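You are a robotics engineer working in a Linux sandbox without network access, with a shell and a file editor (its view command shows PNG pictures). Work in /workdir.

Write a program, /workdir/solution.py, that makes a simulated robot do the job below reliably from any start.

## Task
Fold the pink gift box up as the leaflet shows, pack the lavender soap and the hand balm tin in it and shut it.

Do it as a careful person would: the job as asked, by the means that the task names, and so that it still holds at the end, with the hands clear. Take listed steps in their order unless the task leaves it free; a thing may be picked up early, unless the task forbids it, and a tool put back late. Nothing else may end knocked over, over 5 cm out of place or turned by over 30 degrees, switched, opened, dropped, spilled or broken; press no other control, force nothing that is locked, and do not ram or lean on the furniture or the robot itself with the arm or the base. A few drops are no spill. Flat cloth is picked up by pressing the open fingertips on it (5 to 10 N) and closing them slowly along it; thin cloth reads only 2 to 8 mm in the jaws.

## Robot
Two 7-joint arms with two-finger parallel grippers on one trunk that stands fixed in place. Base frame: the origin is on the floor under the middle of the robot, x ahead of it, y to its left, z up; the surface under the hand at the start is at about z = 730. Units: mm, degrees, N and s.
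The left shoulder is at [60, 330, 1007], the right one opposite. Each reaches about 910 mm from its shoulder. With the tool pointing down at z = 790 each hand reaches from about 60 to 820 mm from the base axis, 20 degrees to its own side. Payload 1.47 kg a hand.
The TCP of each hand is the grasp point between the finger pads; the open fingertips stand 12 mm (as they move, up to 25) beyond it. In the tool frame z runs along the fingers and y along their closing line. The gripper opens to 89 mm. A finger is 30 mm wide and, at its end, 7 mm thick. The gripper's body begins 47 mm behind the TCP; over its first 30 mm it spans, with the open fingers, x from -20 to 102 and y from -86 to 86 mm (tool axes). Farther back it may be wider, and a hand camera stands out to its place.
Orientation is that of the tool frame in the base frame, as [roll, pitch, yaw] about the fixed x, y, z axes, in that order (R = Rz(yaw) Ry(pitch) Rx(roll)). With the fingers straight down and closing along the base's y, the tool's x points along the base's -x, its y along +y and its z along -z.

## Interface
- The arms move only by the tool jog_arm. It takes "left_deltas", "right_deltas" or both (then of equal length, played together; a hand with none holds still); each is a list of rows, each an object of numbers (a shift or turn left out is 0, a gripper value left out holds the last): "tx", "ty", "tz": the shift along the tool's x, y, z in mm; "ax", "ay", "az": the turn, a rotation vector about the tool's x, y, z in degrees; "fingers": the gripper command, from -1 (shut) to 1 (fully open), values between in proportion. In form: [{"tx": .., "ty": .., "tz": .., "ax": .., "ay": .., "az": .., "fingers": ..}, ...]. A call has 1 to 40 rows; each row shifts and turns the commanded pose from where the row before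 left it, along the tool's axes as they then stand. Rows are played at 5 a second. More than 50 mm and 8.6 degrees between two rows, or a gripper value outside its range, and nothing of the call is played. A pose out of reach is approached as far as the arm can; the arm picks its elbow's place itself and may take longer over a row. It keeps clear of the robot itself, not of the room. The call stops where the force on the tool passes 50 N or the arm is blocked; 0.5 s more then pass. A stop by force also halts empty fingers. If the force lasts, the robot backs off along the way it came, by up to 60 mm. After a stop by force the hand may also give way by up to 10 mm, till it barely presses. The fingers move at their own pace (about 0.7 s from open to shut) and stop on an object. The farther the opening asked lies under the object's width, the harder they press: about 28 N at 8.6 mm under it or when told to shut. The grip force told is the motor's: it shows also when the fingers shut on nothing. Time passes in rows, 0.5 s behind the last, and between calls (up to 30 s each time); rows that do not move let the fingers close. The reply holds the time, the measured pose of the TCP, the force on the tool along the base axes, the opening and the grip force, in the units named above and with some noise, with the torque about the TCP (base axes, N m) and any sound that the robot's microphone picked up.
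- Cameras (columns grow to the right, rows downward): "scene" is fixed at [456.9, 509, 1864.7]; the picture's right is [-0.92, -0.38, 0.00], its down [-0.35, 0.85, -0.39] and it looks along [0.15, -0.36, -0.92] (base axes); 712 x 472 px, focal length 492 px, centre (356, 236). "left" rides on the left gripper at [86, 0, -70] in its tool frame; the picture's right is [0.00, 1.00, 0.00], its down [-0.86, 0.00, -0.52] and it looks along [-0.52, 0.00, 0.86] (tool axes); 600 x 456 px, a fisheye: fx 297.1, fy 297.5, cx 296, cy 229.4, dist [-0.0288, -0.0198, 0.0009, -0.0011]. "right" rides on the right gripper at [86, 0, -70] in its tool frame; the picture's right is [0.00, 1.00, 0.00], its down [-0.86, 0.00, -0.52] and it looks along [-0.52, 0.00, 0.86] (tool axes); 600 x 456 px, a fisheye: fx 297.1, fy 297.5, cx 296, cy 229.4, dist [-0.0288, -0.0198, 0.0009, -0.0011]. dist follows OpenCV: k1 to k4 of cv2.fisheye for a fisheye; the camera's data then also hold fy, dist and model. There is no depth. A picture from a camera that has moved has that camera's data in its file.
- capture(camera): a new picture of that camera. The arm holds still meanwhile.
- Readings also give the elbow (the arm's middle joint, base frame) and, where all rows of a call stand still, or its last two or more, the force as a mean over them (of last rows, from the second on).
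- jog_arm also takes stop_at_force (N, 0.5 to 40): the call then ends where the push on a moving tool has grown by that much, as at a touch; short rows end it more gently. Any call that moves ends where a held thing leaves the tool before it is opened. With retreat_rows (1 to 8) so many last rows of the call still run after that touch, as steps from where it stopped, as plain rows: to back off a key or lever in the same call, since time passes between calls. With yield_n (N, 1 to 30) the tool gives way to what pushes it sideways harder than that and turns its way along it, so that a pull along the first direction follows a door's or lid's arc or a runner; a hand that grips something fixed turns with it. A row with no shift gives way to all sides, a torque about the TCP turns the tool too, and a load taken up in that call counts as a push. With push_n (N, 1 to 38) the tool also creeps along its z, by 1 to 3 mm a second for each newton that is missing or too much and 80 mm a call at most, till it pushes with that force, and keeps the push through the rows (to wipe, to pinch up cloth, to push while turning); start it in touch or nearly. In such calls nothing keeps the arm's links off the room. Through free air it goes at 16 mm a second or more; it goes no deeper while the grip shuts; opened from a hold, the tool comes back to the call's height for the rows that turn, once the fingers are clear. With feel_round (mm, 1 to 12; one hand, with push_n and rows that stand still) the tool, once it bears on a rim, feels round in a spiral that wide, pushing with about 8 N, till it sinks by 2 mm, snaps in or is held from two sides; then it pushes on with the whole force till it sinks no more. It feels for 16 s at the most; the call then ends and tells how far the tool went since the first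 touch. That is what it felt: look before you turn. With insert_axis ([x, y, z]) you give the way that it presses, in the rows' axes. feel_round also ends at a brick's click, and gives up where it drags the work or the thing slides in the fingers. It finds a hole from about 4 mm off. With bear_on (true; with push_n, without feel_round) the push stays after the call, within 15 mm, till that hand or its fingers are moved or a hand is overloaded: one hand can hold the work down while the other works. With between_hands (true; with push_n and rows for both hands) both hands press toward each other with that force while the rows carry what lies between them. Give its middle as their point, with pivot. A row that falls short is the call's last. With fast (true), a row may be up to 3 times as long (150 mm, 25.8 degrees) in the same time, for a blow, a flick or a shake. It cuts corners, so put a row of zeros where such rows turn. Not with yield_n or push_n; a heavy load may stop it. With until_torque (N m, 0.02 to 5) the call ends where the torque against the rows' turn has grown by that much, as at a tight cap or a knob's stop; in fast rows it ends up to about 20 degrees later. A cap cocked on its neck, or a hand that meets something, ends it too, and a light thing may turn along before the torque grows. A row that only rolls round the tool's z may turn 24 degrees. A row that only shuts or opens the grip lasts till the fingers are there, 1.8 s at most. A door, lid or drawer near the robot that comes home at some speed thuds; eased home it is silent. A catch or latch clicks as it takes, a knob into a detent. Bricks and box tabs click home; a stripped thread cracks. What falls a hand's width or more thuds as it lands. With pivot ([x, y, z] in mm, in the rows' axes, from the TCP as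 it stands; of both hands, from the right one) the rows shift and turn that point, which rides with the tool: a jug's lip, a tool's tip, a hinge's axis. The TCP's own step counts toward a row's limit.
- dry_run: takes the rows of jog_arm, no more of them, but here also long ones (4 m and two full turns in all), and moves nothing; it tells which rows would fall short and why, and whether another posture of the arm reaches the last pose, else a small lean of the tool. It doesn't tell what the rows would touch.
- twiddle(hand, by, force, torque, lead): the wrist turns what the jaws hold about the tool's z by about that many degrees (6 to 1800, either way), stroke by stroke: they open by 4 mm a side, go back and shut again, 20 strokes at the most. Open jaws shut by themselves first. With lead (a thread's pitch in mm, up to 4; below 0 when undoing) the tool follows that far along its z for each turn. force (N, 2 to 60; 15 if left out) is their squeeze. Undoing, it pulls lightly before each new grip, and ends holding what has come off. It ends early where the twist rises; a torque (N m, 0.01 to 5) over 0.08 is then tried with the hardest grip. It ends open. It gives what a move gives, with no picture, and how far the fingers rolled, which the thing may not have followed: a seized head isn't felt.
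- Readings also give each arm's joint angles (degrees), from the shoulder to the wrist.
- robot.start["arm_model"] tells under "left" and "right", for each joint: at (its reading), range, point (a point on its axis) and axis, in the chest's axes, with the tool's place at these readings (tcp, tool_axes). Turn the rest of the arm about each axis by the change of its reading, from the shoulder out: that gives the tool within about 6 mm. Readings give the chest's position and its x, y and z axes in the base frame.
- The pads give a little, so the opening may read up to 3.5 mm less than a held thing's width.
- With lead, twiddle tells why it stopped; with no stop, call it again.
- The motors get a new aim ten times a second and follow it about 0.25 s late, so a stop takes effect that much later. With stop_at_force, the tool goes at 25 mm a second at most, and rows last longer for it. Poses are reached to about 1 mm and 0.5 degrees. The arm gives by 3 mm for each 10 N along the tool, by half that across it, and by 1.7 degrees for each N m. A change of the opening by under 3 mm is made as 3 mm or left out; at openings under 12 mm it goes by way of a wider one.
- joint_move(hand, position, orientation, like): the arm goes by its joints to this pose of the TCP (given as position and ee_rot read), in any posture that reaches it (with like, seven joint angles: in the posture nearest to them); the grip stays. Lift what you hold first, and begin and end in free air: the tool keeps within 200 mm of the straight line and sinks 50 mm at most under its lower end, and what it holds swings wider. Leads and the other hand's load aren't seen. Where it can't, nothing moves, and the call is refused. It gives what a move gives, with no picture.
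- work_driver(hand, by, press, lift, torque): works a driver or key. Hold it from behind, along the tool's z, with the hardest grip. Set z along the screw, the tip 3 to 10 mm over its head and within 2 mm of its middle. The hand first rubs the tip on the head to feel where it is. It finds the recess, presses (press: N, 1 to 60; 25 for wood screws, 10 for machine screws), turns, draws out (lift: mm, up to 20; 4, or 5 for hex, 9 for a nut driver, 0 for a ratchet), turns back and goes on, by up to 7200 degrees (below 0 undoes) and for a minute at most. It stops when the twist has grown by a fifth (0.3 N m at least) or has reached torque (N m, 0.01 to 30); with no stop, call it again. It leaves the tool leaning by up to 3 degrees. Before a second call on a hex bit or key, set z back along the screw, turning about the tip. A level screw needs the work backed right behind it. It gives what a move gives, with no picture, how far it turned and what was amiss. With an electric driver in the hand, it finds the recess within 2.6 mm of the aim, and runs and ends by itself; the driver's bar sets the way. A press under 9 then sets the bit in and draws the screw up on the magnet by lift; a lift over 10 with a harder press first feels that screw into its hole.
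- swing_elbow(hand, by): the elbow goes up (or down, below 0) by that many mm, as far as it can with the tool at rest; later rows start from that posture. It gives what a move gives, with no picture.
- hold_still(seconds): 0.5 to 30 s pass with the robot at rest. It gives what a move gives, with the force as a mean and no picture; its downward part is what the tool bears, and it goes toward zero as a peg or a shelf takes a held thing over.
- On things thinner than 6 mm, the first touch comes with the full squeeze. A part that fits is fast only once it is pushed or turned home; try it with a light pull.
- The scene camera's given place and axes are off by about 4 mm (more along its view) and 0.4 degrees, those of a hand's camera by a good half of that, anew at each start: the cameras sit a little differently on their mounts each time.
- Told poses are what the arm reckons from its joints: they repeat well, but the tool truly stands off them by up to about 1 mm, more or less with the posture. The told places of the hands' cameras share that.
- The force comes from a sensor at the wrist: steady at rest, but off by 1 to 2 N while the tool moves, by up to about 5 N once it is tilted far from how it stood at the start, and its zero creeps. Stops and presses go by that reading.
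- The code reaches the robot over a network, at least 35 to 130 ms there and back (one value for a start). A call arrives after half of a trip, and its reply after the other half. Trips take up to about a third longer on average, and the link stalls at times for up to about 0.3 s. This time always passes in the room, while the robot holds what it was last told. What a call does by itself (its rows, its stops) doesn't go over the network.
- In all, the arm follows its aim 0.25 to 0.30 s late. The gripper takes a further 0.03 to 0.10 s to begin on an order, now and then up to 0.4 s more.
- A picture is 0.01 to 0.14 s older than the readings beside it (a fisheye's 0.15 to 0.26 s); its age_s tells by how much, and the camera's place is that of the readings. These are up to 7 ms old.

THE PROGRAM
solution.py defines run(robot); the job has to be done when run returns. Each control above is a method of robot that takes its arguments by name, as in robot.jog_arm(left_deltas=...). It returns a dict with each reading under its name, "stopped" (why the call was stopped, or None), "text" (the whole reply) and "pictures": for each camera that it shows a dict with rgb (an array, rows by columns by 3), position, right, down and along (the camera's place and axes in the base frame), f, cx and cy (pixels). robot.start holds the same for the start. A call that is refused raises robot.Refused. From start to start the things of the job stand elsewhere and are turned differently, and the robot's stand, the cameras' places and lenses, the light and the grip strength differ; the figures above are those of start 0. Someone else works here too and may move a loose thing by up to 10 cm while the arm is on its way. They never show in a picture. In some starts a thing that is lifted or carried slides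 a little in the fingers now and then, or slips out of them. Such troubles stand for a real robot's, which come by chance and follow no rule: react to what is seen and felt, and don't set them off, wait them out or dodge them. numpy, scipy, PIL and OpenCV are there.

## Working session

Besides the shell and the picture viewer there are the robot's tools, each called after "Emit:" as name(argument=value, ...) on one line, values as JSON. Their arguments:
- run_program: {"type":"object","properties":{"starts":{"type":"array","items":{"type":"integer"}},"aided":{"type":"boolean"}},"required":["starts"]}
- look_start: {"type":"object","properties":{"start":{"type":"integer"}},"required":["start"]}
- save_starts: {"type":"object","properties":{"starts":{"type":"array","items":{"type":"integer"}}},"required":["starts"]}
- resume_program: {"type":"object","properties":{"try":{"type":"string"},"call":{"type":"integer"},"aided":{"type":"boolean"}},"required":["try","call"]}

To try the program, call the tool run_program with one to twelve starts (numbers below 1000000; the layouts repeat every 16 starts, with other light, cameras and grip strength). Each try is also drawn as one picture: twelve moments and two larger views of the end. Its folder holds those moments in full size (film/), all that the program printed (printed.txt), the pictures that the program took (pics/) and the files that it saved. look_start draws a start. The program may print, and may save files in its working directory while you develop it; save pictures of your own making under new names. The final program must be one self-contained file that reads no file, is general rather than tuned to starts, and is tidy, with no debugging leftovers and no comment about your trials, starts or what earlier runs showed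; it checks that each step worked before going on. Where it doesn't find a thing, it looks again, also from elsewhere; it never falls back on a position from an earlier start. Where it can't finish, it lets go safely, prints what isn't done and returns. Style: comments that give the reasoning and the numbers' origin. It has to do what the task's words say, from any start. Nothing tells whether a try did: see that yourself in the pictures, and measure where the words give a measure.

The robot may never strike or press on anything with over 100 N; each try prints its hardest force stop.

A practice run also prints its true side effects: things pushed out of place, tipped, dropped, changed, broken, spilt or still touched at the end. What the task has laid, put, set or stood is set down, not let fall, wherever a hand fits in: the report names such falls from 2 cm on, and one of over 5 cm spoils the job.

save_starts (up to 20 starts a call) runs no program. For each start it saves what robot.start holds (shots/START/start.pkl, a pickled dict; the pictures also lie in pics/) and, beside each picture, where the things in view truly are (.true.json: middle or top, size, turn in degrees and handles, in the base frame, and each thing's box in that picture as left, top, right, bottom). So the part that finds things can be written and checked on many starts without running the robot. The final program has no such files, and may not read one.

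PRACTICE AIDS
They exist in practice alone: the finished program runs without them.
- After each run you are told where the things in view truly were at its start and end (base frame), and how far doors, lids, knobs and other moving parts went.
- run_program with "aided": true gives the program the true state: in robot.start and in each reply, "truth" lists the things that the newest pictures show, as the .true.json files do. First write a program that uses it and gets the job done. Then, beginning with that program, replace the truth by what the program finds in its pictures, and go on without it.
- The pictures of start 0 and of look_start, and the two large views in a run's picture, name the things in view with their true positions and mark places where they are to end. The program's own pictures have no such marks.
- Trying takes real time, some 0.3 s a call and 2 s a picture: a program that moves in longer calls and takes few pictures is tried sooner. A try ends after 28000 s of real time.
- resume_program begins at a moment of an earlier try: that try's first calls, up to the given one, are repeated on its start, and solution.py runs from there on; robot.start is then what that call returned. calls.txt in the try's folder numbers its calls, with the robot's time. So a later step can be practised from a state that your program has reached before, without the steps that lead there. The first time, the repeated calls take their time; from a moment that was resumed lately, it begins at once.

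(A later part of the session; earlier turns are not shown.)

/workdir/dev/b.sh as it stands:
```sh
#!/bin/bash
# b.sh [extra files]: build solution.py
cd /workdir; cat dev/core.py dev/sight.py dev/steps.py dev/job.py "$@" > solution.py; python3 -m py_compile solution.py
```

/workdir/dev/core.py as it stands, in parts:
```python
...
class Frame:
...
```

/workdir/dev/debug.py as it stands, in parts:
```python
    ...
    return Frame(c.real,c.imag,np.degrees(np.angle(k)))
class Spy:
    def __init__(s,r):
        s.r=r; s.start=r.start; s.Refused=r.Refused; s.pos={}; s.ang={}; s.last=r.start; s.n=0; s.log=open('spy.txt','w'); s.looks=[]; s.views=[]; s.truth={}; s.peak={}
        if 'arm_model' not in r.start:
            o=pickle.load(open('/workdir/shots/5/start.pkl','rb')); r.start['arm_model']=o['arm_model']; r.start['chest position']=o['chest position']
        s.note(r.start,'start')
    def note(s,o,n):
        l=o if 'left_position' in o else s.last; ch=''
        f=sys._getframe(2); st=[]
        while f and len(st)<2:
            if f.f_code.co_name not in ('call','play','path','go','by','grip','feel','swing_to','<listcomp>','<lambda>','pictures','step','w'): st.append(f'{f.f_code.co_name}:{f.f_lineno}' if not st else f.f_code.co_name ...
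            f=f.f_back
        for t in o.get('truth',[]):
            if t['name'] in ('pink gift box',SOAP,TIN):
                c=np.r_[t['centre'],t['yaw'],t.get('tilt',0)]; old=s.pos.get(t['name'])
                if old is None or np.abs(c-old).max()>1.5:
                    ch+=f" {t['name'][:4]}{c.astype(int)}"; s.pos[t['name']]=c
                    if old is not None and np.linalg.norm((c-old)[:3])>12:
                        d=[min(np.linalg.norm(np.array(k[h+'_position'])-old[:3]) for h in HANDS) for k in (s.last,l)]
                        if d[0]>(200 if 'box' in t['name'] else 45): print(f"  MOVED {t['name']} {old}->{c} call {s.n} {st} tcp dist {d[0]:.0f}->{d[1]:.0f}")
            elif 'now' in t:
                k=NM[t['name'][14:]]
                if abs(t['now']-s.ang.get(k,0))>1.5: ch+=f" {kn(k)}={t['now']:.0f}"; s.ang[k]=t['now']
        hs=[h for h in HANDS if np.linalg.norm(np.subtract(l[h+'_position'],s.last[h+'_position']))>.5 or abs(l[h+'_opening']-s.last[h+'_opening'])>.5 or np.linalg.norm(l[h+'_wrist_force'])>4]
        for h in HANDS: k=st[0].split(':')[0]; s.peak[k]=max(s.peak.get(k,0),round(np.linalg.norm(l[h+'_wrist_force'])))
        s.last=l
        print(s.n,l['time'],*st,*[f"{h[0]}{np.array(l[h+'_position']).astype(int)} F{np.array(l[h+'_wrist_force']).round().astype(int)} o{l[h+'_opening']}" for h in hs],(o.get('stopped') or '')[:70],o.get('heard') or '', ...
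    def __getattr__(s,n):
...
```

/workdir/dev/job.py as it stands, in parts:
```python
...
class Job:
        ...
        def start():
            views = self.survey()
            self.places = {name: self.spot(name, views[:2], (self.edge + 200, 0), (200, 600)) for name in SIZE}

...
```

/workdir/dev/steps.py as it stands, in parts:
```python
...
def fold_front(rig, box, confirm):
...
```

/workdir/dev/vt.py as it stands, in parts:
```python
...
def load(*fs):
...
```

Emit:
run_program(starts=[2,7,12], aided=true)

```text
start 2: the program ran to its end; ended at 232 s after 159 calls; force stops 0; side effects: none; picture: runs/045_start2/film.png
truly, at the start (base frame, mm): pink gift box middle [557.0, -32.0, 731.0], turned -37.0 degrees; lavender soap middle [524.0, 265.0, 739.0], turned 82.0 degrees; pink gift box inside top [560.0, -28.0, 732.0], turned -37.0 degrees; hand balm tin middle [531.0, -282.0, 739.0], turned -87.0 degrees; pink gift box right front ear middle [593.0, -159.0, 731.0], turned to -0.0 degrees (shut 90.0, open 0.0); pink gift box front wall middle [508.0, -97.0, 731.0], turned to 0.0 degrees (shut 90.0, open 0.0); pink gift box right outer wall middle [651.0, -102.0, 731.0], turned to -0.0 degrees (shut 90.0, open 0.0); pink gift box right wall top middle [677.0, -122.0, 731.0], turned to -0.0 degrees (shut 90.0, open 0.0); pink gift box right inner wall middle [703.0, -142.0, 731.0], turned to -0.0 degrees (shut 90.0, open 0.0); pink gift box left front ear middle [425.0, -32.0, 731.0], turned to -0.0 degrees (shut 90.0, open 0.0); pink gift box left inner wall middle [412.0, 79.0, 731.0], turned to -0.0 degrees (shut 90.0, open 0.0); pink gift box left wall top middle [438.0, 59.0, 731.0], turned to -0.0 degrees (shut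 90.0, open 0.0); pink gift box left back ear middle [522.0, 96.0, 731.0], turned to 0.0 degrees (shut 90.0, open 0.0); pink gift box left outer wall middle [464.0, 39.0, 731.0], turned to -0.0 degrees (shut 90.0, open 0.0); pink gift box left lid wing middle [576.0, 160.0, 731.0], turned to 0.0 degrees (shut 90.0, open 0.0); pink gift box right back ear middle [690.0, -31.0, 731.0], turned to 0.0 degrees (shut 90.0, open 0.0)
truly, at the end (base frame, mm): pink gift box middle [425.0, 7.0, 731.0], turned -89.0 degrees; lavender soap middle [469.0, 451.0, 739.0], turned -180.0 degrees; pink gift box inside top [429.0, 8.0, 732.0], turned -89.0 degrees; hand balm tin middle [551.0, -450.0, 739.0], turned -87.0 degrees; pink gift box right front ear middle [361.0, -100.0, 756.0], turned to 0.1 degrees (shut 90.0, open 0.0); pink gift box right outer wall middle [428.0, -109.0, 731.0], turned to 0.0 degrees (shut 90.0, open 0.0); pink gift box right wall top middle [428.0, -143.0, 731.0], turned to -0.0 degrees (shut 90.0, open 0.0); pink gift box right inner wall middle [429.0, -175.0, 731.0], turned to 0.0 degrees (shut 90.0, open 0.0); pink gift box front wall middle [357.0, 6.0, 757.0], turned to 57.7 degrees (shut 90.0, open 0.0); pink gift box left front ear middle [356.0, 112.0, 756.0], turned to 0.0 degrees (shut 90.0, open 0.0); pink gift box left back ear middle [503.0, 115.0, 731.0], turned to 0.0 degrees (shut 90.0, open 0.0); pink gift box left outer wall middle [422.0, 124.0, 731.0], turned to 0.0 degrees (shut 90.0, open 0.0); pink gift box left wall top middle [421.0, 158.0, 731.0], turned to -0.1 degrees (shut 90.0, open 0.0); pink gift box right back ear middle [508.0, -96.0, 731.0], turned to 0.1 degrees (shut 90.0, open 0.0); pink gift box left inner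 wall middle [421.0, 190.0, 731.0], turned to 0.1 degrees (shut 90.0, open 0.0); pink gift box left lid wing middle [586.0, 112.0, 731.0], turned to 0.0 degrees (shut 90.0, open 0.0)
truly, parts that move: pink gift box right front ear turns from 90 (shut) to 0 (open) degrees: -0 at the start, -0 to 0.1 on the way, 0.1 at the end; pink gift box front wall turns from 90 (shut) to 0 (open) degrees: 0 at the start, 0 to 105.5 on the way, 57.7 at the end; pink gift box right outer wall turns from 90 (shut) to 0 (open) degrees: -0 at the start, -0 to -0 on the way, 0 at the end; pink gift box right wall top turns from 90 (shut) to 0 (open) degrees: -0 at the start, -0 to 0.1 on the way, -0 at the end; pink gift box right inner wall turns from 90 (shut) to 0 (open) degrees: -0 at the start, -0 to 0.1 on the way, 0 at the end; pink gift box left front ear turns from 90 (shut) to 0 (open) degrees: -0 at the start, -0 to -0 on the way, 0 at the end; pink gift box left inner wall turns from 90 (shut) to 0 (open) degrees: -0 at the start, -0 to 0.1 on the way, 0.1 at the end; pink gift box left wall top turns from 90 (shut) to 0 (open) degrees: -0 at the start, -0.1 to -0 on the way, -0.1 at the end
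raising the front wall: the right hand fell short of its aim
raising the front wall: the right hand fell short of its aim
raising the front wall: the right hand fell short of its aim
Stopped: raising the front wall did not work. Not done: raise the front wall, raise the back wall, fold the ears in, fold the side walls, press the tabs home, pack the soap, pack the tin, fold the lid's flaps, shut the lid.
peaks {'rise': 13, 'drag': 14, 'press': 16, 'fold_front': 13, 'back_off': 13} end front=58

start 7: the program crashed; ended at 218 s after 149 calls; force stops 0; side effects: none; picture: runs/045_start7/film.png
truly, at the start (base frame, mm): pink gift box middle [602.0, 35.0, 731.0], turned -158.0 degrees; lavender soap middle [562.0, 350.0, 739.0], turned -35.0 degrees; pink gift box inside top [604.0, 31.0, 732.0], turned -158.0 degrees; hand balm tin middle [596.0, -255.0, 739.0], turned -100.0 degrees; pink gift box front wall middle [572.0, 111.0, 731.0], turned to 0.0 degrees (shut 90.0, open 0.0); pink gift box right front ear middle [474.0, 70.0, 731.0], turned to -0.0 degrees (shut 90.0, open 0.0); pink gift box left front ear middle [671.0, 149.0, 731.0], turned to -0.0 degrees (shut 90.0, open 0.0); pink gift box right outer wall middle [494.0, -9.0, 731.0], turned to -0.0 degrees (shut 90.0, open 0.0); pink gift box right wall top middle [463.0, -21.0, 731.0], turned to -0.0 degrees (shut 90.0, open 0.0); pink gift box right inner wall middle [433.0, -33.0, 731.0], turned to -0.0 degrees (shut 90.0, open 0.0); pink gift box left outer wall middle [711.0, 79.0, 731.0], turned to -0.0 degrees (shut 90.0, open 0.0); pink gift box right lid wing middle [570.0, -154.0, 731.0], turned to 0.0 degrees (shut 90.0, open 0.0); pink gift box left wall top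 middle [742.0, 91.0, 731.0], turned to -0.0 degrees (shut 90.0, open 0.0); pink gift box right back ear middle [534.0, -79.0, 731.0], turned to 0.0 degrees (shut 90.0, open 0.0); pink gift box back wall middle [633.0, -41.0, 731.0], turned to -0.0 degrees (shut 90.0, open 0.0); pink gift box left inner wall middle [772.0, 103.0, 731.0], turned to -0.0 degrees (shut 90.0, open 0.0)
truly, at the end (base frame, mm): pink gift box middle [474.0, 13.0, 731.0], turned -91.0 degrees; lavender soap middle [523.0, 451.0, 739.0], turned 0.0 degrees; pink gift box inside top [478.0, 13.0, 732.0], turned -91.0 degrees; hand balm tin middle [604.0, -449.0, 739.0], turned -101.0 degrees; pink gift box left outer wall middle [476.0, 130.0, 731.0], turned to 0.0 degrees (shut 90.0, open 0.0); pink gift box left back ear middle [556.0, 118.0, 731.0], turned to 0.1 degrees (shut 90.0, open 0.0); pink gift box left wall top middle [477.0, 164.0, 731.0], turned to -0.0 degrees (shut 90.0, open 0.0); pink gift box left inner wall middle [477.0, 196.0, 731.0], turned to 0.0 degrees (shut 90.0, open 0.0); pink gift box left front ear middle [399.0, 121.0, 746.0], turned to 0.1 degrees (shut 90.0, open 0.0); pink gift box back wall middle [556.0, 12.0, 731.0], turned to -0.0 degrees (shut 90.0, open 0.0); pink gift box left lid wing middle [639.0, 111.0, 731.0], turned to 0.1 degrees (shut 90.0, open 0.0); pink gift box front wall middle [396.0, 15.0, 746.0], turned to 29.8 degrees (shut 90.0, open 0.0); pink gift box lid middle [637.0, 10.0, 731.0], turned to 0.0 degrees (shut 90.0, open 0.0); pink gift box right back ear middle [552.0, -94.0, 731.0], turned to 0.1 degrees (shut 90.0, open 0.0); pink gift box right outer wall middle [472.0, -104.0, 731.0], turned to 0.0 degrees (shut 90.0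, open 0.0); pink gift box right front ear middle [395.0, -91.0, 746.0], turned to 0.0 degrees (shut 90.0, open 0.0)
truly, parts that move: pink gift box front wall turns from 90 (shut) to 0 (open) degrees: 0 at the start, 0 to 61.1 on the way, 29.8 at the end; pink gift box right front ear turns from 90 (shut) to 0 (open) degrees: -0 at the start, -0 to -0 on the way, 0 at the end; pink gift box left front ear turns from 90 (shut) to 0 (open) degrees: -0 at the start, -0 to 0.1 on the way, 0.1 at the end; pink gift box right outer wall turns from 90 (shut) to 0 (open) degrees: -0 at the start, -0 to -0 on the way, 0 at the end; pink gift box right wall top turns from 90 (shut) to 0 (open) degrees: -0 at the start, -0.1 to -0 on the way, -0 at the end; pink gift box right inner wall turns from 90 (shut) to 0 (open) degrees: -0 at the start, -0 to 0.1 on the way, 0 at the end; pink gift box left outer wall turns from 90 (shut) to 0 (open) degrees: -0 at the start, -0 to -0 on the way, 0 at the end; pink gift box right lid wing turns from 90 (shut) to 0 (open) degrees: 0 at the start, 0 to 0.1 on the way, 0.1 at the end
)
    ~~~~~~~~~^^^^^^^^^^^^^^^^^^^^^^^^^^^^^^^^^^^^^^^^^^^^^^^^^^^^^^^^^^^^^^^^^^^^^^^^^^^^^^^^^^^^^^^^^^^^^^^^^^^^^^^^^^^^^
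  File "solution.py", line 890, in fold
    self.achieve(what, lambda: all(self.angles[name] >= angle for name, angle in least.items()), step, expected, list(least))
    ~~~~~~~~~~~~^^^^^^^^^^^^^^^^^^^^^^^^^^^^^^^^^^^^^^^^^^^^^^^^^^^^^^^^^^^^^^^^^^^^^^^^^^^^^^^^^^^^^^^^^^^^^^^^^^^^^^^^^^^^^
  File "solution.py", line 884, in achieve
    self.back_off()
    ~~~~~~~~~~~~~^^
  File "solution.py", line 872, in back_off
    rig.grip(h, jaws(min(rig.opening(h) + 10, 88)))
    ~~~~~~~~^^^^^^^^^^^^^^^^^^^^^^^^^^^^^^^^^^^^^^^
  File "solution.py", line 205, in grip
    return self.go(h, self.p[h], fingers=fingers)
           ~~~~~~~^^^^^^^^^^^^^^^^^^^^^^^^^^^^^^^
  File "solution.py", line 199, in go
    return self.path(h, [goal if fingers is None else goal + (fingers,)], **options)
           ~~~~~~~~~^^^^^^^^^^^^^^^^^^^^^^^^^^^^^^^^^^^^^^^^^^^^^^^^^^^^^^^^^^^^^^^^
  File "solution.py", line 195, in path
    return self.play({h: way}, **options)
           ~~~~~~~~~^^^^^^^^^^^^^^^^^^^^^
  File "solution.py", line 181, in play
    raise Trouble(f"the {h} hand fell short of its aim")
<run_path>.Trouble: the left hand fell short of its aim

During handling of the above exception, another exception occurred:

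Traceback (most recent call last):
  File "solution.py", line 1132, in run
    try: _run(s)
         ~~~~^^^
  File "solution.py", line 1053, in run
    job.back_off()
    ~~~~~~~~~~~~^^
  File "solution.py", line 873, in back_off
    rig.by(h, -70 * rig.R[h][:, 2], step=15)
    ~~~~~~^^^^^^^^^^^^^^^^^^^^^^^^^^^^^^^^^^
  File "solution.py", line 202, in by
    return self.go(h, self.p[h] + d, **options)
           ~~~~~~~^^^^^^^^^^^^^^^^^^^^^^^^^^^^^
  File "solution.py", line 199, in go
    return self.path(h, [goal if fingers is None else goal + (fingers,)], **options)
           ~~~~~~~~~^^^^^^^^^^^^^^^^^^^^^^^^^^^^^^^^^^^^^^^^^^^^^^^^^^^^^^^^^^^^^^^^
  File "solution.py", line 195, in path
    return self.play({h: way}, **options)
           ~~~~~~~~~^^^^^^^^^^^^^^^^^^^^^
  File "solution.py", line 181, in play
    raise Trouble(f"the {h} hand fell short of its aim")
<run_path>.Trouble: the left hand fell short of its aim

start 12: the program crashed; ended at 74 s after 45 calls; force stops 0; side effects: none; picture: runs/045_start12/film.png
truly, at the start (base frame, mm): pink gift box middle [618.0, -38.0, 731.0], turned -114.0 degrees; lavender soap middle [715.0, 367.0, 739.0], turned -133.0 degrees; pink gift box inside top [622.0, -40.0, 732.0], turned -114.0 degrees; hand balm tin middle [617.0, -288.0, 739.0], turned -95.0 degrees; pink gift box right front ear middle [501.0, -101.0, 731.0], turned to -0.0 degrees (shut 90.0, open 0.0); pink gift box right inner wall middle [542.0, -204.0, 731.0], turned to -0.0 degrees (shut 90.0, open 0.0); pink gift box right wall top middle [556.0, -175.0, 731.0], turned to -0.0 degrees (shut 90.0, open 0.0); pink gift box right outer wall middle [570.0, -145.0, 731.0], turned to -0.0 degrees (shut 90.0, open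 0.0); pink gift box front wall middle [544.0, -4.0, 731.0], turned to 0.0 degrees (shut 90.0, open 0.0); pink gift box right back ear middle [648.0, -168.0, 731.0], turned to 0.0 degrees (shut 90.0, open 0.0); pink gift box left front ear middle [589.0, 91.0, 731.0], turned to -0.0 degrees (shut 90.0, open 0.0); pink gift box back wall middle [693.0, -72.0, 731.0], turned to -0.0 degrees (shut 90.0, open 0.0); pink gift box right lid wing middle [725.0, -197.0, 731.0], turned to 0.0 degrees (shut 90.0, open 0.0); pink gift box left outer wall middle [667.0, 68.0, 731.0], turned to -0.0 degrees (shut 90.0, open 0.0); pink gift box left wall top middle [681.0, 99.0, 731.0], turned to -0.0 degrees (shut 90.0, open 0.0); pink gift box left inner wall middle [694.0, 128.0, 731.0], turned to -0.0 degrees (shut 90.0, open 0.0)
truly, at the end (base frame, mm): pink gift box middle [618.0, -38.0, 731.0], turned -114.0 degrees; lavender soap middle [575.0, 450.0, 739.0], turned -179.0 degrees; pink gift box inside top [622.0, -40.0, 732.0], turned -114.0 degrees; hand balm tin middle [652.0, -449.0, 739.0], turned -95.0 degrees; pink gift box right wall top middle [556.0, -175.0, 731.0], turned to -0.0 degrees (shut 90.0, open 0.0); pink gift box right inner wall middle [542.0, -204.0, 731.0], turned to -0.0 degrees (shut 90.0, open 0.0); pink gift box right outer wall middle [570.0, -145.0, 731.0], turned to -0.0 degrees (shut 90.0, open 0.0); pink gift box right back ear middle [648.0, -168.0, 731.0], turned to 0.0 degrees (shut 90.0, open 0.0); pink gift box left outer wall middle [667.0, 68.0, 731.0], turned to -0.0 degrees (shut 90.0, open 0.0); pink gift box left front ear middle [589.0, 91.0, 731.0], turned to -0.0 degrees (shut 90.0, open 0.0); pink gift box left wall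 top middle [681.0, 99.0, 731.0], turned to -0.0 degrees (shut 90.0, open 0.0); pink gift box left inner wall middle [694.0, 128.0, 731.0], turned to -0.0 degrees (shut 90.0, open 0.0); pink gift box right front ear middle [501.0, -101.0, 731.0], turned to -0.0 degrees (shut 90.0, open 0.0); pink gift box right lid wing middle [725.0, -197.0, 731.0], turned to 0.0 degrees (shut 90.0, open 0.0); pink gift box left back ear middle [735.0, 25.0, 731.0], turned to 0.0 degrees (shut 90.0, open 0.0); pink gift box front wall middle [544.0, -4.0, 731.0], turned to 0.0 degrees (shut 90.0, open 0.0)
truly, parts that move: pink gift box right front ear turns from 90 (shut) to 0 (open) degrees: -0 at the start, -0 to -0 on the way, -0 at the end; pink gift box right inner wall turns from 90 (shut) to 0 (open) degrees: -0 at the start, -0 to -0 on the way, -0 at the end; pink gift box right wall top turns from 90 (shut) to 0 (open) degrees: -0 at the start, -0 to -0 on the way, -0 at the end; pink gift box right outer wall turns from 90 (shut) to 0 (open) degrees: -0 at the start, -0 to -0 on the way, -0 at the end; pink gift box front wall turns from 90 (shut) to 0 (open) degrees: 0 at the start, 0 to 0 on the way, 0 at the end; pink gift box right back ear turns from 90 (shut) to 0 (open) degrees: 0 at the start, 0 to 0 on the way, 0 at the end; pink gift box left front ear turns from 90 (shut) to 0 (open) degrees: -0 at the start, -0 to -0 on the way, -0 at the end; pink gift box back wall turns from 90 (shut) to 0 (open) degrees: -0 at the start, -0 to -0 on the way, -0 at the end
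peaks {} end
Traceback (most recent call last):
  File "solution.py", line 1132, in run
    try: _run(s)
         ~~~~^^^
  File "solution.py", line 1050, in run
    stage()
    ~~~~~^^
  File "solution.py", line 941, in front_up
    self.fold("raising the front wall", {"front": 82}, step, {"front": 88, ("front ear", 1): -13, ("front ear", -1): -13})
    ~~~~~~~~~^^^^^^^^^^^^^^^^^^^^^^^^^^^^^^^^^^^^^^^^^^^^^^^^^^^^^^^^^^^^^^^^^^^^^^^^^^^^^^^^^^^^^^^^^^^^^^^^^^^^^^^^^^^^^
  File "solution.py", line 890, in fold
    self.achieve(what, lambda: all(self.angles[name] >= angle for name, angle in least.items()), step, expected, list(least))
    ~~~~~~~~~~~~^^^^^^^^^^^^^^^^^^^^^^^^^^^^^^^^^^^^^^^^^^^^^^^^^^^^^^^^^^^^^^^^^^^^^^^^^^^^^^^^^^^^^^^^^^^^^^^^^^^^^^^^^^^^^
  File "solution.py", line 881, in achieve
    step()
    ~~~~^^
  File "solution.py", line 938, in step
    self.achieve("pulling the blank to the edge", lambda: self.box.near(goal, 6, 30, 3), pull)
    ~~~~~~~~~~~~^^^^^^^^^^^^^^^^^^^^^^^^^^^^^^^^^^^^^^^^^^^^^^^^^^^^^^^^^^^^^^^^^^^^^^^^^^^^^^
  File "solution.py", line 881, in achieve
    step()
    ~~~~^^
  File "solution.py", line 934, in pull
    drag(self.rig, self.box, goal, self.edge, self.confirm)
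    ~~~~^^^^^^^^^^^^^^^^^^^^^^^^^^^^^^^^^^^^^^^^^^^^^^^^^^^
  File "solution.py", line 519, in drag
    pair = max(((a, b) for a in SPOTS for b in SPOTS if fit(a, "left") > 0 and fit(b, "right") > 0),
ValueError: max() iterable argument is empty
```

```bash
cd /workdir; sed -n '1,200p' runs/045_start2/spy.txt | grep -n "SEE\|fold_front\|overfold\|drag" | sed -n '1,40p' | cut -c1-210; echo; grep -n "SEE\|fold_front\|overfold\|drag\|back_off" runs/045_start7/spy.txt | sed -n '8,70p' | cut -c1-210; head -12 runs/045_start7/printed.txt | cut -c1-200
```

```text
15:  SEE survey 0 [557.  -32.2  52.9] err [-0.4 -0.6 -0.2] q=0.95
16:  SEE lavender soap (array([523., 264.]), -90) [524.0, 265.0, 739.0]
17:  SEE hand balm tin (array([ 531., -282.]), 0) [531.0, -282.0, 739.0]
21:  SEE lavender soap (array([523., 264.]), 81) [524.0, 265.0, 739.0]
31:  SEE lavender soap (array([467., 451.]), 0) [469.0, 451.0, 739.0]
37:  SEE look 5 [556.8 -31.8  52.9] err [-0.6 -0.2 -0.1] q=0.95
41:  SEE hand balm tin (array([ 531., -282.]), 0) [531.0, -282.0, 739.0]
51:  SEE hand balm tin (array([ 551., -450.]), 0) [551.0, -450.0, 739.0]
56:  SEE look 8 [557.  -32.   52.9] err [-0.4 -0.4 -0.1] q=0.95
57:47 74.0 drag:523 pull l[414  74 880] F[0 0 0] o0.0 r[ 651 -104  880] F[0 0 0] o0.0   
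58:48 74.0 confirm:858 drag   
59:49 74.0 confirm:858 drag   
60:  SEE confirm 9 [556.9 -32.4  52.9] err [-0.5 -0.8 -0.2] q=0.91
61:50 75.7 drag:525 pull l[413  75 765] F[0 0 0] o0.0 r[ 651 -104  765] F[0 0 0] o0.0   
62:51 77.7 land:491 drag l[414  75 756] F[0 0 1] o0.0 r[ 651 -104  765] F[0 0 0] o0.0 stopped in row 7 (left hand): the force on the tool changed by as much  
63:52 79.7 land:491 drag r[ 651 -104  756] F[0 0 0] o0.0 stopped in row 7 (right hand): the force on the tool changed by as muc  
64:53 80.5 press:501 drag l[414  75 755] F[-2  2  7] o0.0 r[ 651 -103  756] F[-2 -1  5] o0.0   
65:54 81.4 press:501 drag l[415  75 755] F[-2  2 11] o0.0 r[ 652 -103  756] F[-2 -1  7] o0.0   
66:55 82.2 press:501 drag l[415  75 755] F[-2  2 11] o0.0 r[ 652 -103  755] F[-2 -1  8] o0.0   
67:56 83.0 press:501 drag l[414  75 755] F[-2  0 10] o0.0 r[ 652 -103  755] F[-2  0  9] o0.0   
68:57 83.8 press:501 drag l[414  75 755] F[ 0 -1  8] o0.0 r[ 651 -103  755] F[ 0 -1  9] o0.0   
69:58 84.7 press:501 drag l[414  75 755] F[-2  2 12] o0.0 r[ 651 -103  755] F[-1 -1 10] o0.0   
70:59 85.5 press:501 drag l[414  75 755] F[ 0 -1  9] o0.0 r[ 651 -103  755] F[ 0  0 10] o0.0   
71:60 86.3 press:501 drag l[414  75 755] F[ 0 -1  9] o0.0 r[ 651 -103  755] F[0 0 9] o0.0   
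72:61 87.2 press:501 drag l[414  75 755] F[ 0  1 11] o0.0 r[ 651 -103  755] F[0 0 9] o0.0   
73:62 92.8 drag:529 pull l[423 177 756] F[-4 -2 13] o0.0 r[ 429 -117  755] F[ 5 -3 12] o0.0    pink[431  -6 731 -85   0]
74:63 94.8 drag:530 pull l[422 180 764] F[0 0 0] o0.0 r[ 422 -118  761] F[0 0 0] o0.0    pink[427  -6 731 -86   0]
81:  SEE look 10 [426.5  -6.3   4.1] err [-0.5 -0.3  0.1] q=0.94
82:70 105.2 drag:523 pull l[413 173 880] F[0 0 0] o0.0 r[ 439 -186  879] F[0 0 0] o0.0   
83:71 105.2 confirm:858 drag   
84:72 105.2 confirm:858 drag   
85:  SEE confirm 11 [426.1  -6.7   4.1] err [-0.9 -0.7  0.1] q=0.83
86:73 106.8 drag:525 pull l[414 172 765] F[0 0 0] o0.0 r[ 439 -186  765] F[0 0 0] o0.0   
87:74 108.8 land:491 drag l[414 172 756] F[0 0 1] o0.0 stopped in row 7 (left hand): the force on the tool changed by as much  
88:75 110.8 land:491 drag r[ 439 -186  756] F[0 0 0] o0.0 stopped in row 7 (right hand): the force on the tool changed by as muc  
89:76 111.6 press:501 drag l[414 172 756] F[-2  1  7] o0.0 r[ 439 -186  756] F[-2 -1  7] o0.0   
90:77 112.4 press:501 drag l[414 172 756] F[-3  2 10] o0.0 r[ 439 -186  755] F[-4  0 11] o0.0   
91:78 113.2 press:501 drag l[414 172 755] F[-3  2 12] o0.0 r[ 439 -186  756] F[-1  0  8] o0.0   
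92:79 114.0 press:501 drag l[413 172 756] F[-1  0  8] o0.0 r[ 439 -186  756] F[-2 -1 11] o0.0   
93:80 114.9 press:501 drag l[414 172 756] F[-1  0 11] o0.0 r[ 439 -186  756] F[1 0 7] o0.0   

51:  SEE hand balm tin (array([ 603., -450.]), 0) [604.0, -449.0, 739.0]
56:  SEE look 8 [602.4  35.4 -68.1] err [-0.   0.4 -0. ] q=0.94
57:47 71.3 drag:523 pull l[653  56 880] F[0 0 0] o0.0 r[581 -61 879] F[0 0 0] o0.0   
58:48 71.3 confirm:858 drag   
59:49 71.3 confirm:858 drag   
60:  SEE confirm 9 [599.9  35.3 -68.1] err [-2.5  0.3  0.1] q=0.78
61:50 73.5 drag:525 pull l[652  54 765] F[0 0 0] o0.0 r[581 -61 764] F[0 0 0] o0.0   
62:51 75.6 land:491 drag l[652  54 756] F[0 0 0] o0.0 stopped in row 7 (left hand): the force on the tool changed by as much  
63:52 77.4 land:491 drag r[582 -61 756] F[0 0 0] o0.0 stopped in row 6 (right hand): the force on the tool changed by as muc  
64:53 78.2 press:501 drag l[653  54 756] F[-2  1  4] o0.0 r[582 -61 756] F[-1  0  4] o0.0   
65:54 79.1 press:501 drag l[653  54 756] F[-2  1  7] o0.0 r[582 -61 756] F[-2 -1  8] o0.0   
66:55 79.9 press:501 drag l[653  54 756] F[-3  2  9] o0.0 r[582 -61 756] F[-3 -2 10] o0.0   
67:56 80.7 press:501 drag l[653  54 756] F[-1  1  9] o0.0 r[582 -61 756] F[-1 -1  8] o0.0   
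68:57 81.5 press:501 drag l[653  54 756] F[1 0 7] o0.0 r[582 -61 756] F[0 0 9] o0.0   
69:58 82.4 press:501 drag l[653  54 756] F[-2  1 10] o0.0 r[582 -61 756] F[0 0 9] o0.0   
70:59 83.2 press:501 drag l[653  54 756] F[0 0 9] o0.0 r[582 -61 756] F[0 0 9] o0.0   
71:60 88.9 drag:529 pull l[480  55 756] F[ 6  3 12] o0.0 r[559 -57 756] F[ 2 -4 10] o0.0    pink[ 536   34  731 -132    0]
72:61 90.9 drag:530 pull l[473  55 761] F[0 0 0] o0.0 r[554 -55 764] F[0 0 0] o0.0    pink[ 531   35  731 -132    0]
79:  SEE look 10 [531.   35.  -41.5] err [-0.3 -0.3  0.1] q=0.94
80:68 103.3 drag:523 pull l[650 169 880] F[0 0 0] o0.0 r[ 629 -125  881] F[0 0 0] o0.0   
81:69 103.3 confirm:858 drag   
82:70 103.3 confirm:858 drag   
83:  SEE confirm 11 [530.3  35.8 -41.6] err [-1.2  0.4 -0. ] q=0.87
84:71 105.5 drag:525 pull l[649 170 765] F[0 0 0] o0.0 r[ 628 -126  765] F[0 0 0] o0.0   
85:72 107.5 land:491 drag l[649 170 756] F[0 0 0] o0.0 stopped in row 7 (left hand): the force on the tool changed by as much  
86:73 109.4 land:491 drag r[ 628 -126  756] F[0 0 0] o0.0 stopped in row 6 (right hand): the force on the tool changed by as muc  
87:74 110.2 press:501 drag l[649 170 755] F[-1  1  4] o0.0 r[ 628 -126  756] F[-2 -1  5] o0.0   
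88:75 111.0 press:501 drag l[650 170 755] F[-3  1  8] o0.0 r[ 628 -126  756] F[-2 -1  7] o0.0   
89:76 111.8 press:501 drag l[650 170 755] F[-2  1  8] o0.0 r[ 628 -126  756] F[-3 -1  9] o0.0   
90:77 112.7 press:501 drag l[649 170 755] F[-2  1  9] o0.0 r[ 628 -126  756] F[ 0 -1  8] o0.0   
91:78 113.5 press:501 drag l[649 170 755] F[1 0 8] o0.0 r[ 628 -126  756] F[-1 -1 10] o0.0   
92:79 114.3 press:501 drag l[649 170 755] F[-1  0 10] o0.0 r[ 628 -126  756] F[-1 -1 10] o0.0   
93:80 119.9 drag:529 pull l[479 180 755] F[ 4  1 11] o0.0 r[655 -58 756] F[-1 -5 10] o0.0    pink[485  12 731 -97   0]
94:81 121.9 drag:530 pull l[473 179 761] F[0 0 0] o0.0 r[652 -55 763] F[0 0 0] o0.0    pink[482  13 731 -97   0]
101:  SEE look 12 [481.6  12.   -6.7] err [-0.4 -0.8  0.1] q=0.94
102:88 131.4 drag:523 pull l[503 190 879] F[0 0 0] o0.0 r[ 461 -166  879] F[0 0 0] o0.0   
103:89 131.4 confirm:858 drag   
104:90 131.4 confirm:858 drag   
105:  SEE confirm 13 [481.5  12.7  -6.8] err [-0.5  0.1  0.1] q=0.77
106:91 132.8 drag:525 pull l[504 189 765] F[0 0 0] o0.0 r[ 461 -166  765] F[1 0 0] o0.0   
107:92 134.7 land:491 drag l[503 190 756] F[0 0 0] o0.0 r[ 460 -166  765] F[0 0 0] o0.0 stopped in row 7 (left hand): the force on the tool changed by as much  
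108:93 136.6 land:491 drag r[ 460 -166  756] F[0 0 0] o0.0 stopped in row 6 (right hand): the force on the tool changed by as muc  
109:94 137.4 press:501 drag l[503 190 756] F[-2  1  5] o0.0 r[ 460 -166  756] F[-2 -1  6] o0.0   
110:95 138.2 press:501 drag l[503 190 756] F[-3  1  9] o0.0 r[ 460 -166  756] F[-2 -2 10] o0.0   
111:96 139.1 press:501 drag l[503 190 756] F[-2  2  9] o0.0 r[ 460 -166  756] F[-2 -2 10] o0.0   
112:97 139.9 press:501 drag l[503 190 756] F[-1  1 10] o0.0 r[ 460 -166  756] F[-1 -1  9] o0.0   
113:98 140.7 press:501 drag l[503 190 756] F[-1  1 10] o0.0 r[ 460 -166  756] F[ 0 -1  9] o0.0   
114:99 141.5 press:501 drag l[503 190 756] F[-1  1 10] o0.0 r[ 460 -166  756] F[ 0 -1  9] o0.0   
115:100 144.7 drag:529 pull l[478 181 756] F[4 2 8] o0.0 r[ 473 -176  756] F[-4  2 12] o0.0    pink[478   4 731 -92   0]
116:101 145.9 drag:530 pull l[473 180 765] F[0 0 0] o0.0 r[ 473 -179  765] F[0 0 0] o0.0    pink[476   3 731 -91   0]
123:  SEE look 14 [475.8   2.6  -1.2] err [-0.2 -0.4  0. ] q=0.95
124:108 156.0 come_over:486 fold_front r[ 318  -29 1010] F[0 0 0] o0.0   
125:109 157.9 fold_front:561 achieve l[512  56 848] F[0 0 0] o0.0 r[317 -28 849] F[1 0 0] o0.0   
126:110 157.9 confirm:858 fold_front   
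127:111 157.9 confirm:858 fold_front   
128:  SEE confirm 15 [475.5   1.3  -1. ] err [-0.5 -1.7  0.1] q=0.85
129:112 159.9 fold_front:563 achieve l[512  56 763] F[ 0  0 -1] o0.0 r[317 -28 780] F[1 0 0] o0.0   
130:113 162.0 land:491 fold_front l[512  56 753] F[1 0 0] o0.0 stopped in row 8 (left hand): the force on the tool changed by as much  
131:114 162.8 press:501 fold_front l[512  56 753] F[-1  1  4] o0.0   
132:115 163.6 press:501 fold_front l[512  56 752] F[-2  2 11] o0.0   
133:116 164.4 press:501 fold_front l[512  56 752] F[-2  2 14] o0.0   
134:117 165.3 press:501 fold_front l[512  56 752] F[-2  2 14] o0.0   
135:118 166.1 press:501 fold_front l[512  56 752] F[-1  0 13] o0.0   
raising the front wall: the right hand fell short of its aim
raising the front wall: the right hand fell short of its aim
Stopped: the left hand fell short of its aim. Not done: raise the front wall, raise the back wall, fold the ears in, fold the side walls, press the tabs home, pack the soap, pack the tin, fold the lid
peaks {'rise': 13, 'drag': 13, 'press': 15, 'fold_front': 14, 'back_off': 13} end front=30
Traceback (most recent call last):
  File "solution.py", line 881, in achieve
    step()
    ~~~~^^
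  File "solution.py", line 939, in step
    fold_front(self.rig, self.box, self.confirm)
    ~~~~~~~~~~^^^^^^^^^^^^^^^^^^^^^^^^^^^^^^^^^^
  File "solution.py", line 568, in fold_front
```

```bash
cd /workdir; grep -v "press:\|SEE\|confirm" runs/045_start7/spy.txt | awk '$1>118' | head -24 | cut -c1-190; echo; grep -v "press:\|SEE\|confirm" runs/045_start2/spy.txt | awk '$1>88' | head -22 | cut -c1-190; python3 - <<'E'
import json
print([f for f in __import__('os').listdir('/workdir/runs/045_start7')])
E
```

```text
119 168.6 fold_front:567 achieve l[512  56 752] F[-1  0 13] o0.0 r[347 -29 730] F[-1 -1 -1] o0.0    front=3
120 172.2 fold_front:568 achieve l[512  56 753] F[ 0  0 13] o0.0 r[372 -30 787] F[ 0 -1 -2] o0.0    front=60
121 173.2 back_off:872 achieve l[512  56 752] F[ 0  0 12] o0.0 r[372 -30 787] F[-1  0  0] o9.5   
122 174.8 back_off:873 achieve l[512  56 752] F[ 0  0 12] o0.0 r[323 -29 836] F[1 0 0] o10.0    front=29
123 177.4 rise:474 back_off l[512  56 752] F[ 0  0 13] o0.0 r[ 323  -28 1008] F[ 1 -1 -1] o10.0   
124 179.8 back_off:872 achieve l[513  56 755] F[0 0 3] o10.0   
125 181.4 back_off:873 achieve l[509 103 798] F[ 0  0 -1] o10.0    pink[475   8 731 -91   0]
126 183.4 rise:474 back_off l[ 509  103 1010] F[ 0  0 -1] o10.0   
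127 184.7 stand_by:481 watch l[ 526  137 1050] F[ 0  0 -1] o10.0   
128 188.1 stand_by:481 watch r[ 455 -130 1039] F[0 0 0] o10.0   
129 188.1 watch:822 look   
130 188.1 watch:822 look   
131 191.5 come_over:486 fold_front r[ 317  -24 1010] F[1 0 0] o10.0   
132 193.4 fold_front:561 achieve l[511  63 849] F[ 0  0 -1] o0.0 r[317 -23 849] F[1 0 0] o0.0   
135 195.5 fold_front:563 achieve l[510  63 763] F[ 0  0 -1] o0.0 r[317 -24 779] F[ 0 -1  0] o0.0   
136 197.7 land:491 fold_front l[511  62 753] F[0 0 0] o0.0 r[316 -23 779] F[0 0 0] o0.0 stopped in row 8 (left hand): the force on the tool changed by as much  
142 204.3 fold_front:567 achieve l[510  63 752] F[-1  0 14] o0.0 r[347 -23 729] F[0 0 0] o0.0   
143 207.9 fold_front:568 achieve l[510  63 752] F[-1  0 13] o0.0 r[371 -24 788] F[-3 -1  2] o0.0    front=56
144 208.9 back_off:872 achieve l[510  63 752] F[-1  0 13] o0.0 r[371 -24 787] F[-1  1  0] o9.5    front=61
145 210.6 back_off:873 achieve l[510  63 752] F[ 0  0 13] o0.0 r[322 -23 836] F[ 0  0 -1] o10.0    front=30
146 213.2 rise:474 back_off l[510  63 752] F[-1  0 13] o0.0 r[ 322  -22 1008] F[ 0  0 -1] o10.0   
147 215.1 back_off:872 achieve l[511  62 755] F[0 0 2] o10.0   
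148 216.1 back_off:872 run l[511  62 754] F[ 0 -1  2] o20.4   
149 217.7 back_off:873 run l[509 109 798] F[ 0  0 -1] o20.1    pink[474  13 731 -91   0]

89 127.8 watch:822 look   
90 127.8 watch:822 look   
91 131.1 come_over:486 fold_front r[ 269  -38 1009] F[0 0 0] o0.0   
92 133.4 fold_front:561 achieve l[459  55 848] F[-1  0  0] o0.0 r[268 -38 849] F[0 0 0] o0.0   
95 135.1 fold_front:563 achieve l[459  55 763] F[-1  0 -1] o0.0 r[268 -38 779] F[0 0 0] o0.0   
96 137.1 land:491 fold_front l[459  56 753] F[0 0 0] o0.0 stopped in row 7 (left hand): the force on the tool changed by as much  
102 143.3 fold_front:567 achieve l[459  56 752] F[-1  0 13] o0.0 r[298 -38 729] F[ 0  0 -1] o0.0    front=2
103 148.7 fold_front:568 achieve l[460  56 752] F[-1  0 12] o0.0 r[362 -35 790] F[-2  0  1] o0.0    front=98
104 149.7 back_off:872 achieve l[460  56 752] F[-1  0 12] o0.0 r[363 -36 790] F[-2  1  0] o9.6    front=103
105 151.3 back_off:873 achieve l[460  56 752] F[ 0  0 12] o0.0 r[317 -37 842] F[0 0 0] o10.0    front=52
106 153.1 rise:474 back_off l[460  56 752] F[-1  0 12] o0.0 r[ 317  -37 1010] F[0 0 0] o10.0   
107 154.6 back_off:872 achieve l[459  56 753] F[-2  0  4] o10.0   
108 156.2 back_off:873 achieve l[455 102 799] F[-1  0  0] o10.0    pink[426   1 731 -89   0]
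109 158.2 rise:474 back_off l[ 454  102 1009] F[-1  0  0] o10.0   
110 159.5 stand_by:481 watch l[ 475  136 1051] F[-1  0  0] o10.0   
111 162.0 stand_by:481 watch r[ 404 -130 1038] F[0 0 0] o10.0   
112 162.0 watch:822 look   
113 162.0 watch:822 look   
114 165.4 come_over:486 fold_front r[ 270  -38 1010] F[0 0 0] o10.0   
115 167.7 fold_front:561 achieve l[460  56 847] F[-1  0  0] o0.0 r[270 -39 849] F[0 0 0] o0.0   
118 169.2 fold_front:563 achieve l[460  55 763] F[-1  0  0] o0.0 r[270 -38 779] F[0 0 0] o0.0   
119 171.2 land:491 fold_front l[460  56 753] F[0 0 1] o0.0 r[269 -38 780] F[0 0 0] o0.0 stopped in row 7 (left hand): the force on the tool changed by as much  
['spy.txt', 'film', 'calls.txt', 'solution.py', 'printed.txt', 'pics', 'looks.pkl', 'film.png']
```

```bash
cd /workdir; python3 - <<'E'
s=open('dev/debug.py').read()
s=s.replace("o.get('heard') or '',ch,file=s.log","o.get('heard') or '',ch,*[x[:200] for x in o.get('text','').split('\\n') if n in('jog_arm','joint_move') and x.strip() and not x.startswith(('left','right','time','chest','stop','heard'))],*[f\"Q{h[0]}{np.round(l[h+'_joint angles']).astype(int)}\" for h in hs if QS],file=s.log")
s=s.replace("class Spy:","QS=True\nclass Spy:")
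s+='''
def resumed(robot,run_,k):
    """A Job in the state that look k of that run left."""
    s=Spy(robot); j=Job(s); b,ang,m,e,hold=pickle.load(open(f'/workdir/runs/{run_}/looks.pkl','rb'))[k]['state']
    j.box=Frame(*b); j.angles=ang; j.mount.update(m); j.edge=e; j.rig.holding.update(hold); return j
'''
open('dev/debug.py','w').write(s)
E
cat > dev/m1.py <<'E'
def run(robot):
    j=resumed(robot,'045_start7',15)
    try: fold_front(j.rig,j.box,lambda:0)
    except Trouble as e: print(e,j.rig.reply['text'])
E
dev/b.sh dev/debug.py dev/m1.py
```

```text
(no output)
```

Emit:
resume_program(try="045_start7", call=107, aided=true)

```text
start 7: the program ran to its end; ended at 173 s after 11 calls; force stops 0; side effects: gift box is still touched; gift box front is still touched; picture: runs/046_start7/film.png
truly, at the start (base frame, mm): pink gift box middle [602.0, 35.0, 731.0], turned -158.0 degrees; lavender soap middle [562.0, 350.0, 739.0], turned -35.0 degrees; pink gift box inside top [604.0, 31.0, 732.0], turned -158.0 degrees; hand balm tin middle [596.0, -255.0, 739.0], turned -100.0 degrees; pink gift box front wall middle [572.0, 111.0, 731.0], turned to 0.0 degrees (shut 90.0, open 0.0); pink gift box right front ear middle [474.0, 70.0, 731.0], turned to -0.0 degrees (shut 90.0, open 0.0); pink gift box left front ear middle [671.0, 149.0, 731.0], turned to -0.0 degrees (shut 90.0, open 0.0); pink gift box right outer wall middle [494.0, -9.0, 731.0], turned to -0.0 degrees (shut 90.0, open 0.0); pink gift box right wall top middle [463.0, -21.0, 731.0], turned to -0.0 degrees (shut 90.0, open 0.0); pink gift box right inner wall middle [433.0, -33.0, 731.0], turned to -0.0 degrees (shut 90.0, open 0.0); pink gift box left outer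 wall middle [711.0, 79.0, 731.0], turned to -0.0 degrees (shut 90.0, open 0.0); pink gift box right lid wing middle [570.0, -154.0, 731.0], turned to 0.0 degrees (shut 90.0, open 0.0); pink gift box left wall top middle [742.0, 91.0, 731.0], turned to -0.0 degrees (shut 90.0, open 0.0); pink gift box right back ear middle [534.0, -79.0, 731.0], turned to 0.0 degrees (shut 90.0, open 0.0); pink gift box back wall middle [633.0, -41.0, 731.0], turned to -0.0 degrees (shut 90.0, open 0.0); pink gift box left inner wall middle [772.0, 103.0, 731.0], turned to -0.0 degrees (shut 90.0, open 0.0)
truly, at the end (base frame, mm): pink gift box middle [480.0, 3.0, 731.0], turned -90.0 degrees; lavender soap middle [523.0, 451.0, 739.0], turned 0.0 degrees; pink gift box inside top [484.0, 3.0, 732.0], turned -90.0 degrees; hand balm tin middle [604.0, -449.0, 739.0], turned -101.0 degrees; pink gift box front wall middle [412.0, 3.0, 757.0], turned to 57.9 degrees (shut 90.0, open 0.0); pink gift box left back ear middle [560.0, 108.0, 731.0], turned to 0.1 degrees (shut 90.0, open 0.0); pink gift box left outer wall middle [480.0, 120.0, 731.0], turned to 0.0 degrees (shut 90.0, open 0.0); pink gift box back wall middle [562.0, 3.0, 731.0], turned to 0.0 degrees (shut 90.0, open 0.0); pink gift box right front ear middle [413.0, -103.0, 756.0], turned to 0.0 degrees (shut 90.0, open 0.0); pink gift box left wall top middle [480.0, 153.0, 731.0], turned to -0.0 degrees (shut 90.0, open 0.0); pink gift box left front ear middle [413.0, 109.0, 756.0], turned to 0.1 degrees (shut 90.0, open 0.0); pink gift box left inner wall middle [480.0, 186.0, 731.0], turned to 0.0 degrees (shut 90.0, open 0.0); pink gift box left lid wing middle [643.0, 103.0, 731.0], turned to 0.1 degrees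 (shut 90.0, open 0.0); pink gift box lid middle [643.0, 2.0, 731.0], turned to -0.0 degrees (shut 90.0, open 0.0); pink gift box right outer wall middle [479.0, -114.0, 731.0], turned to 0.1 degrees (shut 90.0, open 0.0); pink gift box right wall top middle [479.0, -147.0, 731.0], turned to -0.0 degrees (shut 90.0, open 0.0)
truly, parts that move: pink gift box front wall turns from 90 (shut) to 0 (open) degrees: 0 at the start, 0 to 57.9 on the way, 57.9 at the end; pink gift box right front ear turns from 90 (shut) to 0 (open) degrees: -0 at the start, -0 to -0 on the way, 0 at the end; pink gift box left front ear turns from 90 (shut) to 0 (open) degrees: -0 at the start, -0 to 0.1 on the way, 0.1 at the end; pink gift box right outer wall turns from 90 (shut) to 0 (open) degrees: -0 at the start, -0 to 0.1 on the way, 0.1 at the end; pink gift box right wall top turns from 90 (shut) to 0 (open) degrees: -0 at the start, -0.1 to -0 on the way, -0 at the end; pink gift box right inner wall turns from 90 (shut) to 0 (open) degrees: -0 at the start, -0 to 0.1 on the way, 0 at the end; pink gift box left outer wall turns from 90 (shut) to 0 (open) degrees: -0 at the start, -0 to -0 on the way, 0 at the end; pink gift box right lid wing turns from 90 (shut) to 0 (open) degrees: 0 at the start, 0 to 0.1 on the way, 0.1 at the end
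the right hand fell short of its aim time: 172.6
left_position: [513.4, 58.7, 752.8]
left_ee_rot: [139.6, -0.7, -0.9]
left_wrist_force: [2.7, 0.0, 10.9]
left_wrist_torque: [-0.16, 0.01, 0.04]
left_opening: 0.0
left_grip_force: 22.2
left_joint angles: [15.8, 29.8, 5.5, 121.2, 71.9, 36.9, -43.7]
left_elbow: [242.3, 273.0, 1235.1]
right_position: [377.8, -31.5, 789.2]
right_ee_rot: [-134.8, -0.2, -91.0]
right_wrist_force: [-1.6, -0.5, -0.3]
right_wrist_torque: [0.06, 0.0, 0.09]
right_opening: 0.0
right_grip_force: 22.2
right_joint angles: [-20.0, -115.5, 105.4, 146.3, 104.8, 59.4, 106.2]
right_elbow: [-164.8, -194.4, 867.8]
right hand out of reach, approached as far as the arm can: row 14 (row 14: the arm would meet the robot's body; short by 5.0 mm and 0.0 degrees)
left joints allow a turn about the tool's z of: [220.0, -220.0]
right joints allow a turn about the tool's z of: [0.0, -280.0]
chest position: [-0.2, -0.1, 1006.9]
chest axes: [[1.0, 0.0, 0.0002], [0.0, 1.0, 0.0], [-0.0002, 0.0, 1.0]]
```

```bash
cd /workdir; cut -c1-230 runs/046_start7/spy.txt | grep -v press: ; python3 - <<'E'
import pickle,numpy as np
s=pickle.load(open('/workdir/shots/7/start.pkl','rb'))
for h in ('left','right'): print(s['arm_model'][h]['range'])
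print(s['arm_model']['right'])
E
grep -h "under\|top1" runs/041_start0/printed.txt | head
```

```text
0 152.9 resumed:1139 run    pink[476   3 731 -91   0] lave[523 451 739   0   0] hand[ 604 -449  739 -101    0]
1 156.0 come_over:486 fold_front r[ 318  -29 1010] F[0 0 0] o0.0    Qr[ -5 -67  64 150  32  43 125]
2 157.8 fold_front:561 run l[512  58 849] F[ 1  0 -1] o0.0 r[318 -30 849] F[ 0 -1  0] o0.0    Ql[ 18  16   2 124  60  44 -28] Qr[-15 -58  97 157  47  17 133]
3 159.8 fold_front:563 run l[511  58 763] F[ 1  0 -1] o0.0 r[318 -30 779] F[0 0 0] o0.0    Ql[ 16  28   5 122  70  38 -40] Qr[-19 -79 112 150  85  26 116]
4 162.0 land:491 fold_front l[511  57 753] F[1 0 0] o0.0 stopped in row 8 (left hand): the force on the tool changed by as much   Ql[ 16  30   5 121  70  37 -42]
10 168.8 fold_front:567 run l[512  57 752] F[ 0  0 13] o0.0 r[348 -31 730] F[-1  0 -1] o0.0    front=3 Ql[ 16  30   6 121  72  37 -43] Qr[ -19 -102  117  144  104   42  111]
11 172.6 fold_front:568 run l[513  58 752] F[ 3  0 11] o0.0 r[377 -31 789] F[-2  0  0] o0.0    pink[480   3 731 -90   0] front=58 Ql[ 16  30   6 121  72  37 -44] Qr[ -20 -116  105  146  105   59  106]
[[-175.0, 175.0], [-116.0, 118.0], [-175.0, 175.0], [-3.0, 181.0], [-175.0, 175.0], [-95.0, 178.0], [-175.0, 175.0]]
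[[-175.0, 175.0], [-116.0, 118.0], [-175.0, 175.0], [-3.0, 181.0], [-175.0, 175.0], [-95.0, 178.0], [-175.0, 175.0]]
{'at': [81.7, -30.24, -47.94, 120.23, -22.21, 81.71, -138.69], 'range': [[-175.0, 175.0], [-116.0, 118.0], [-175.0, 175.0], [-3.0, 181.0], [-175.0, 175.0], [-95.0, 178.0], [-175.0, 175.0]], 'point': [[60.0, -330.0, 0.0], [60.0, -330.0, 0.0], [38.7, -476.0, 253.1], [81.7, -451.6, 270.9], [363.4, -243.1, 292.7], [363.4, -243.1, 292.7], [420.6, -192.9, 195.7]], 'axis': [[0.0, 0.0, 1.0], [-0.9895, 0.1444, 0.0], [-0.0727, -0.4983, 0.864], [-0.5703, 0.7315, 0.3739], [0.7436, 0.6531, -0.1436], [-0.66, 0.7513, -0.0003], [0.0007, 0.0002, -1.0]], 'slides': [False, False, False, False, False, False, False], 'tcp': [420.7, -192.9, 45.9], 'tool_axes': [[-1.0, 0.0003, -0.0007], [0.0003, 1.0, 0.0002], [0.0007, 0.0002, -1.0]]}
under F=[-2.2 -0.5 -0.4] o=0.0 q=[-67, -52, 137, 145, 46, -17, 130]  fw=4
top155 F=[-4.2 -1.4  7.2]   fw=148 lfe=-22 rfe=-22
under F=[-0.6  0.1 -0.1] o=0.0 q=[1, 23, 49, 150, -110, 46, 59]  lid=1 box=(625,-40,731,90,0)
top155 F=[-4.8 -2.9  7.5]   bw=148 lbe=-13 rbe=-13 box=(628,-40,731,90,0)
    raise Trouble("nothing under the fingers")
<run_path>.Trouble: nothing under the fingers
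```

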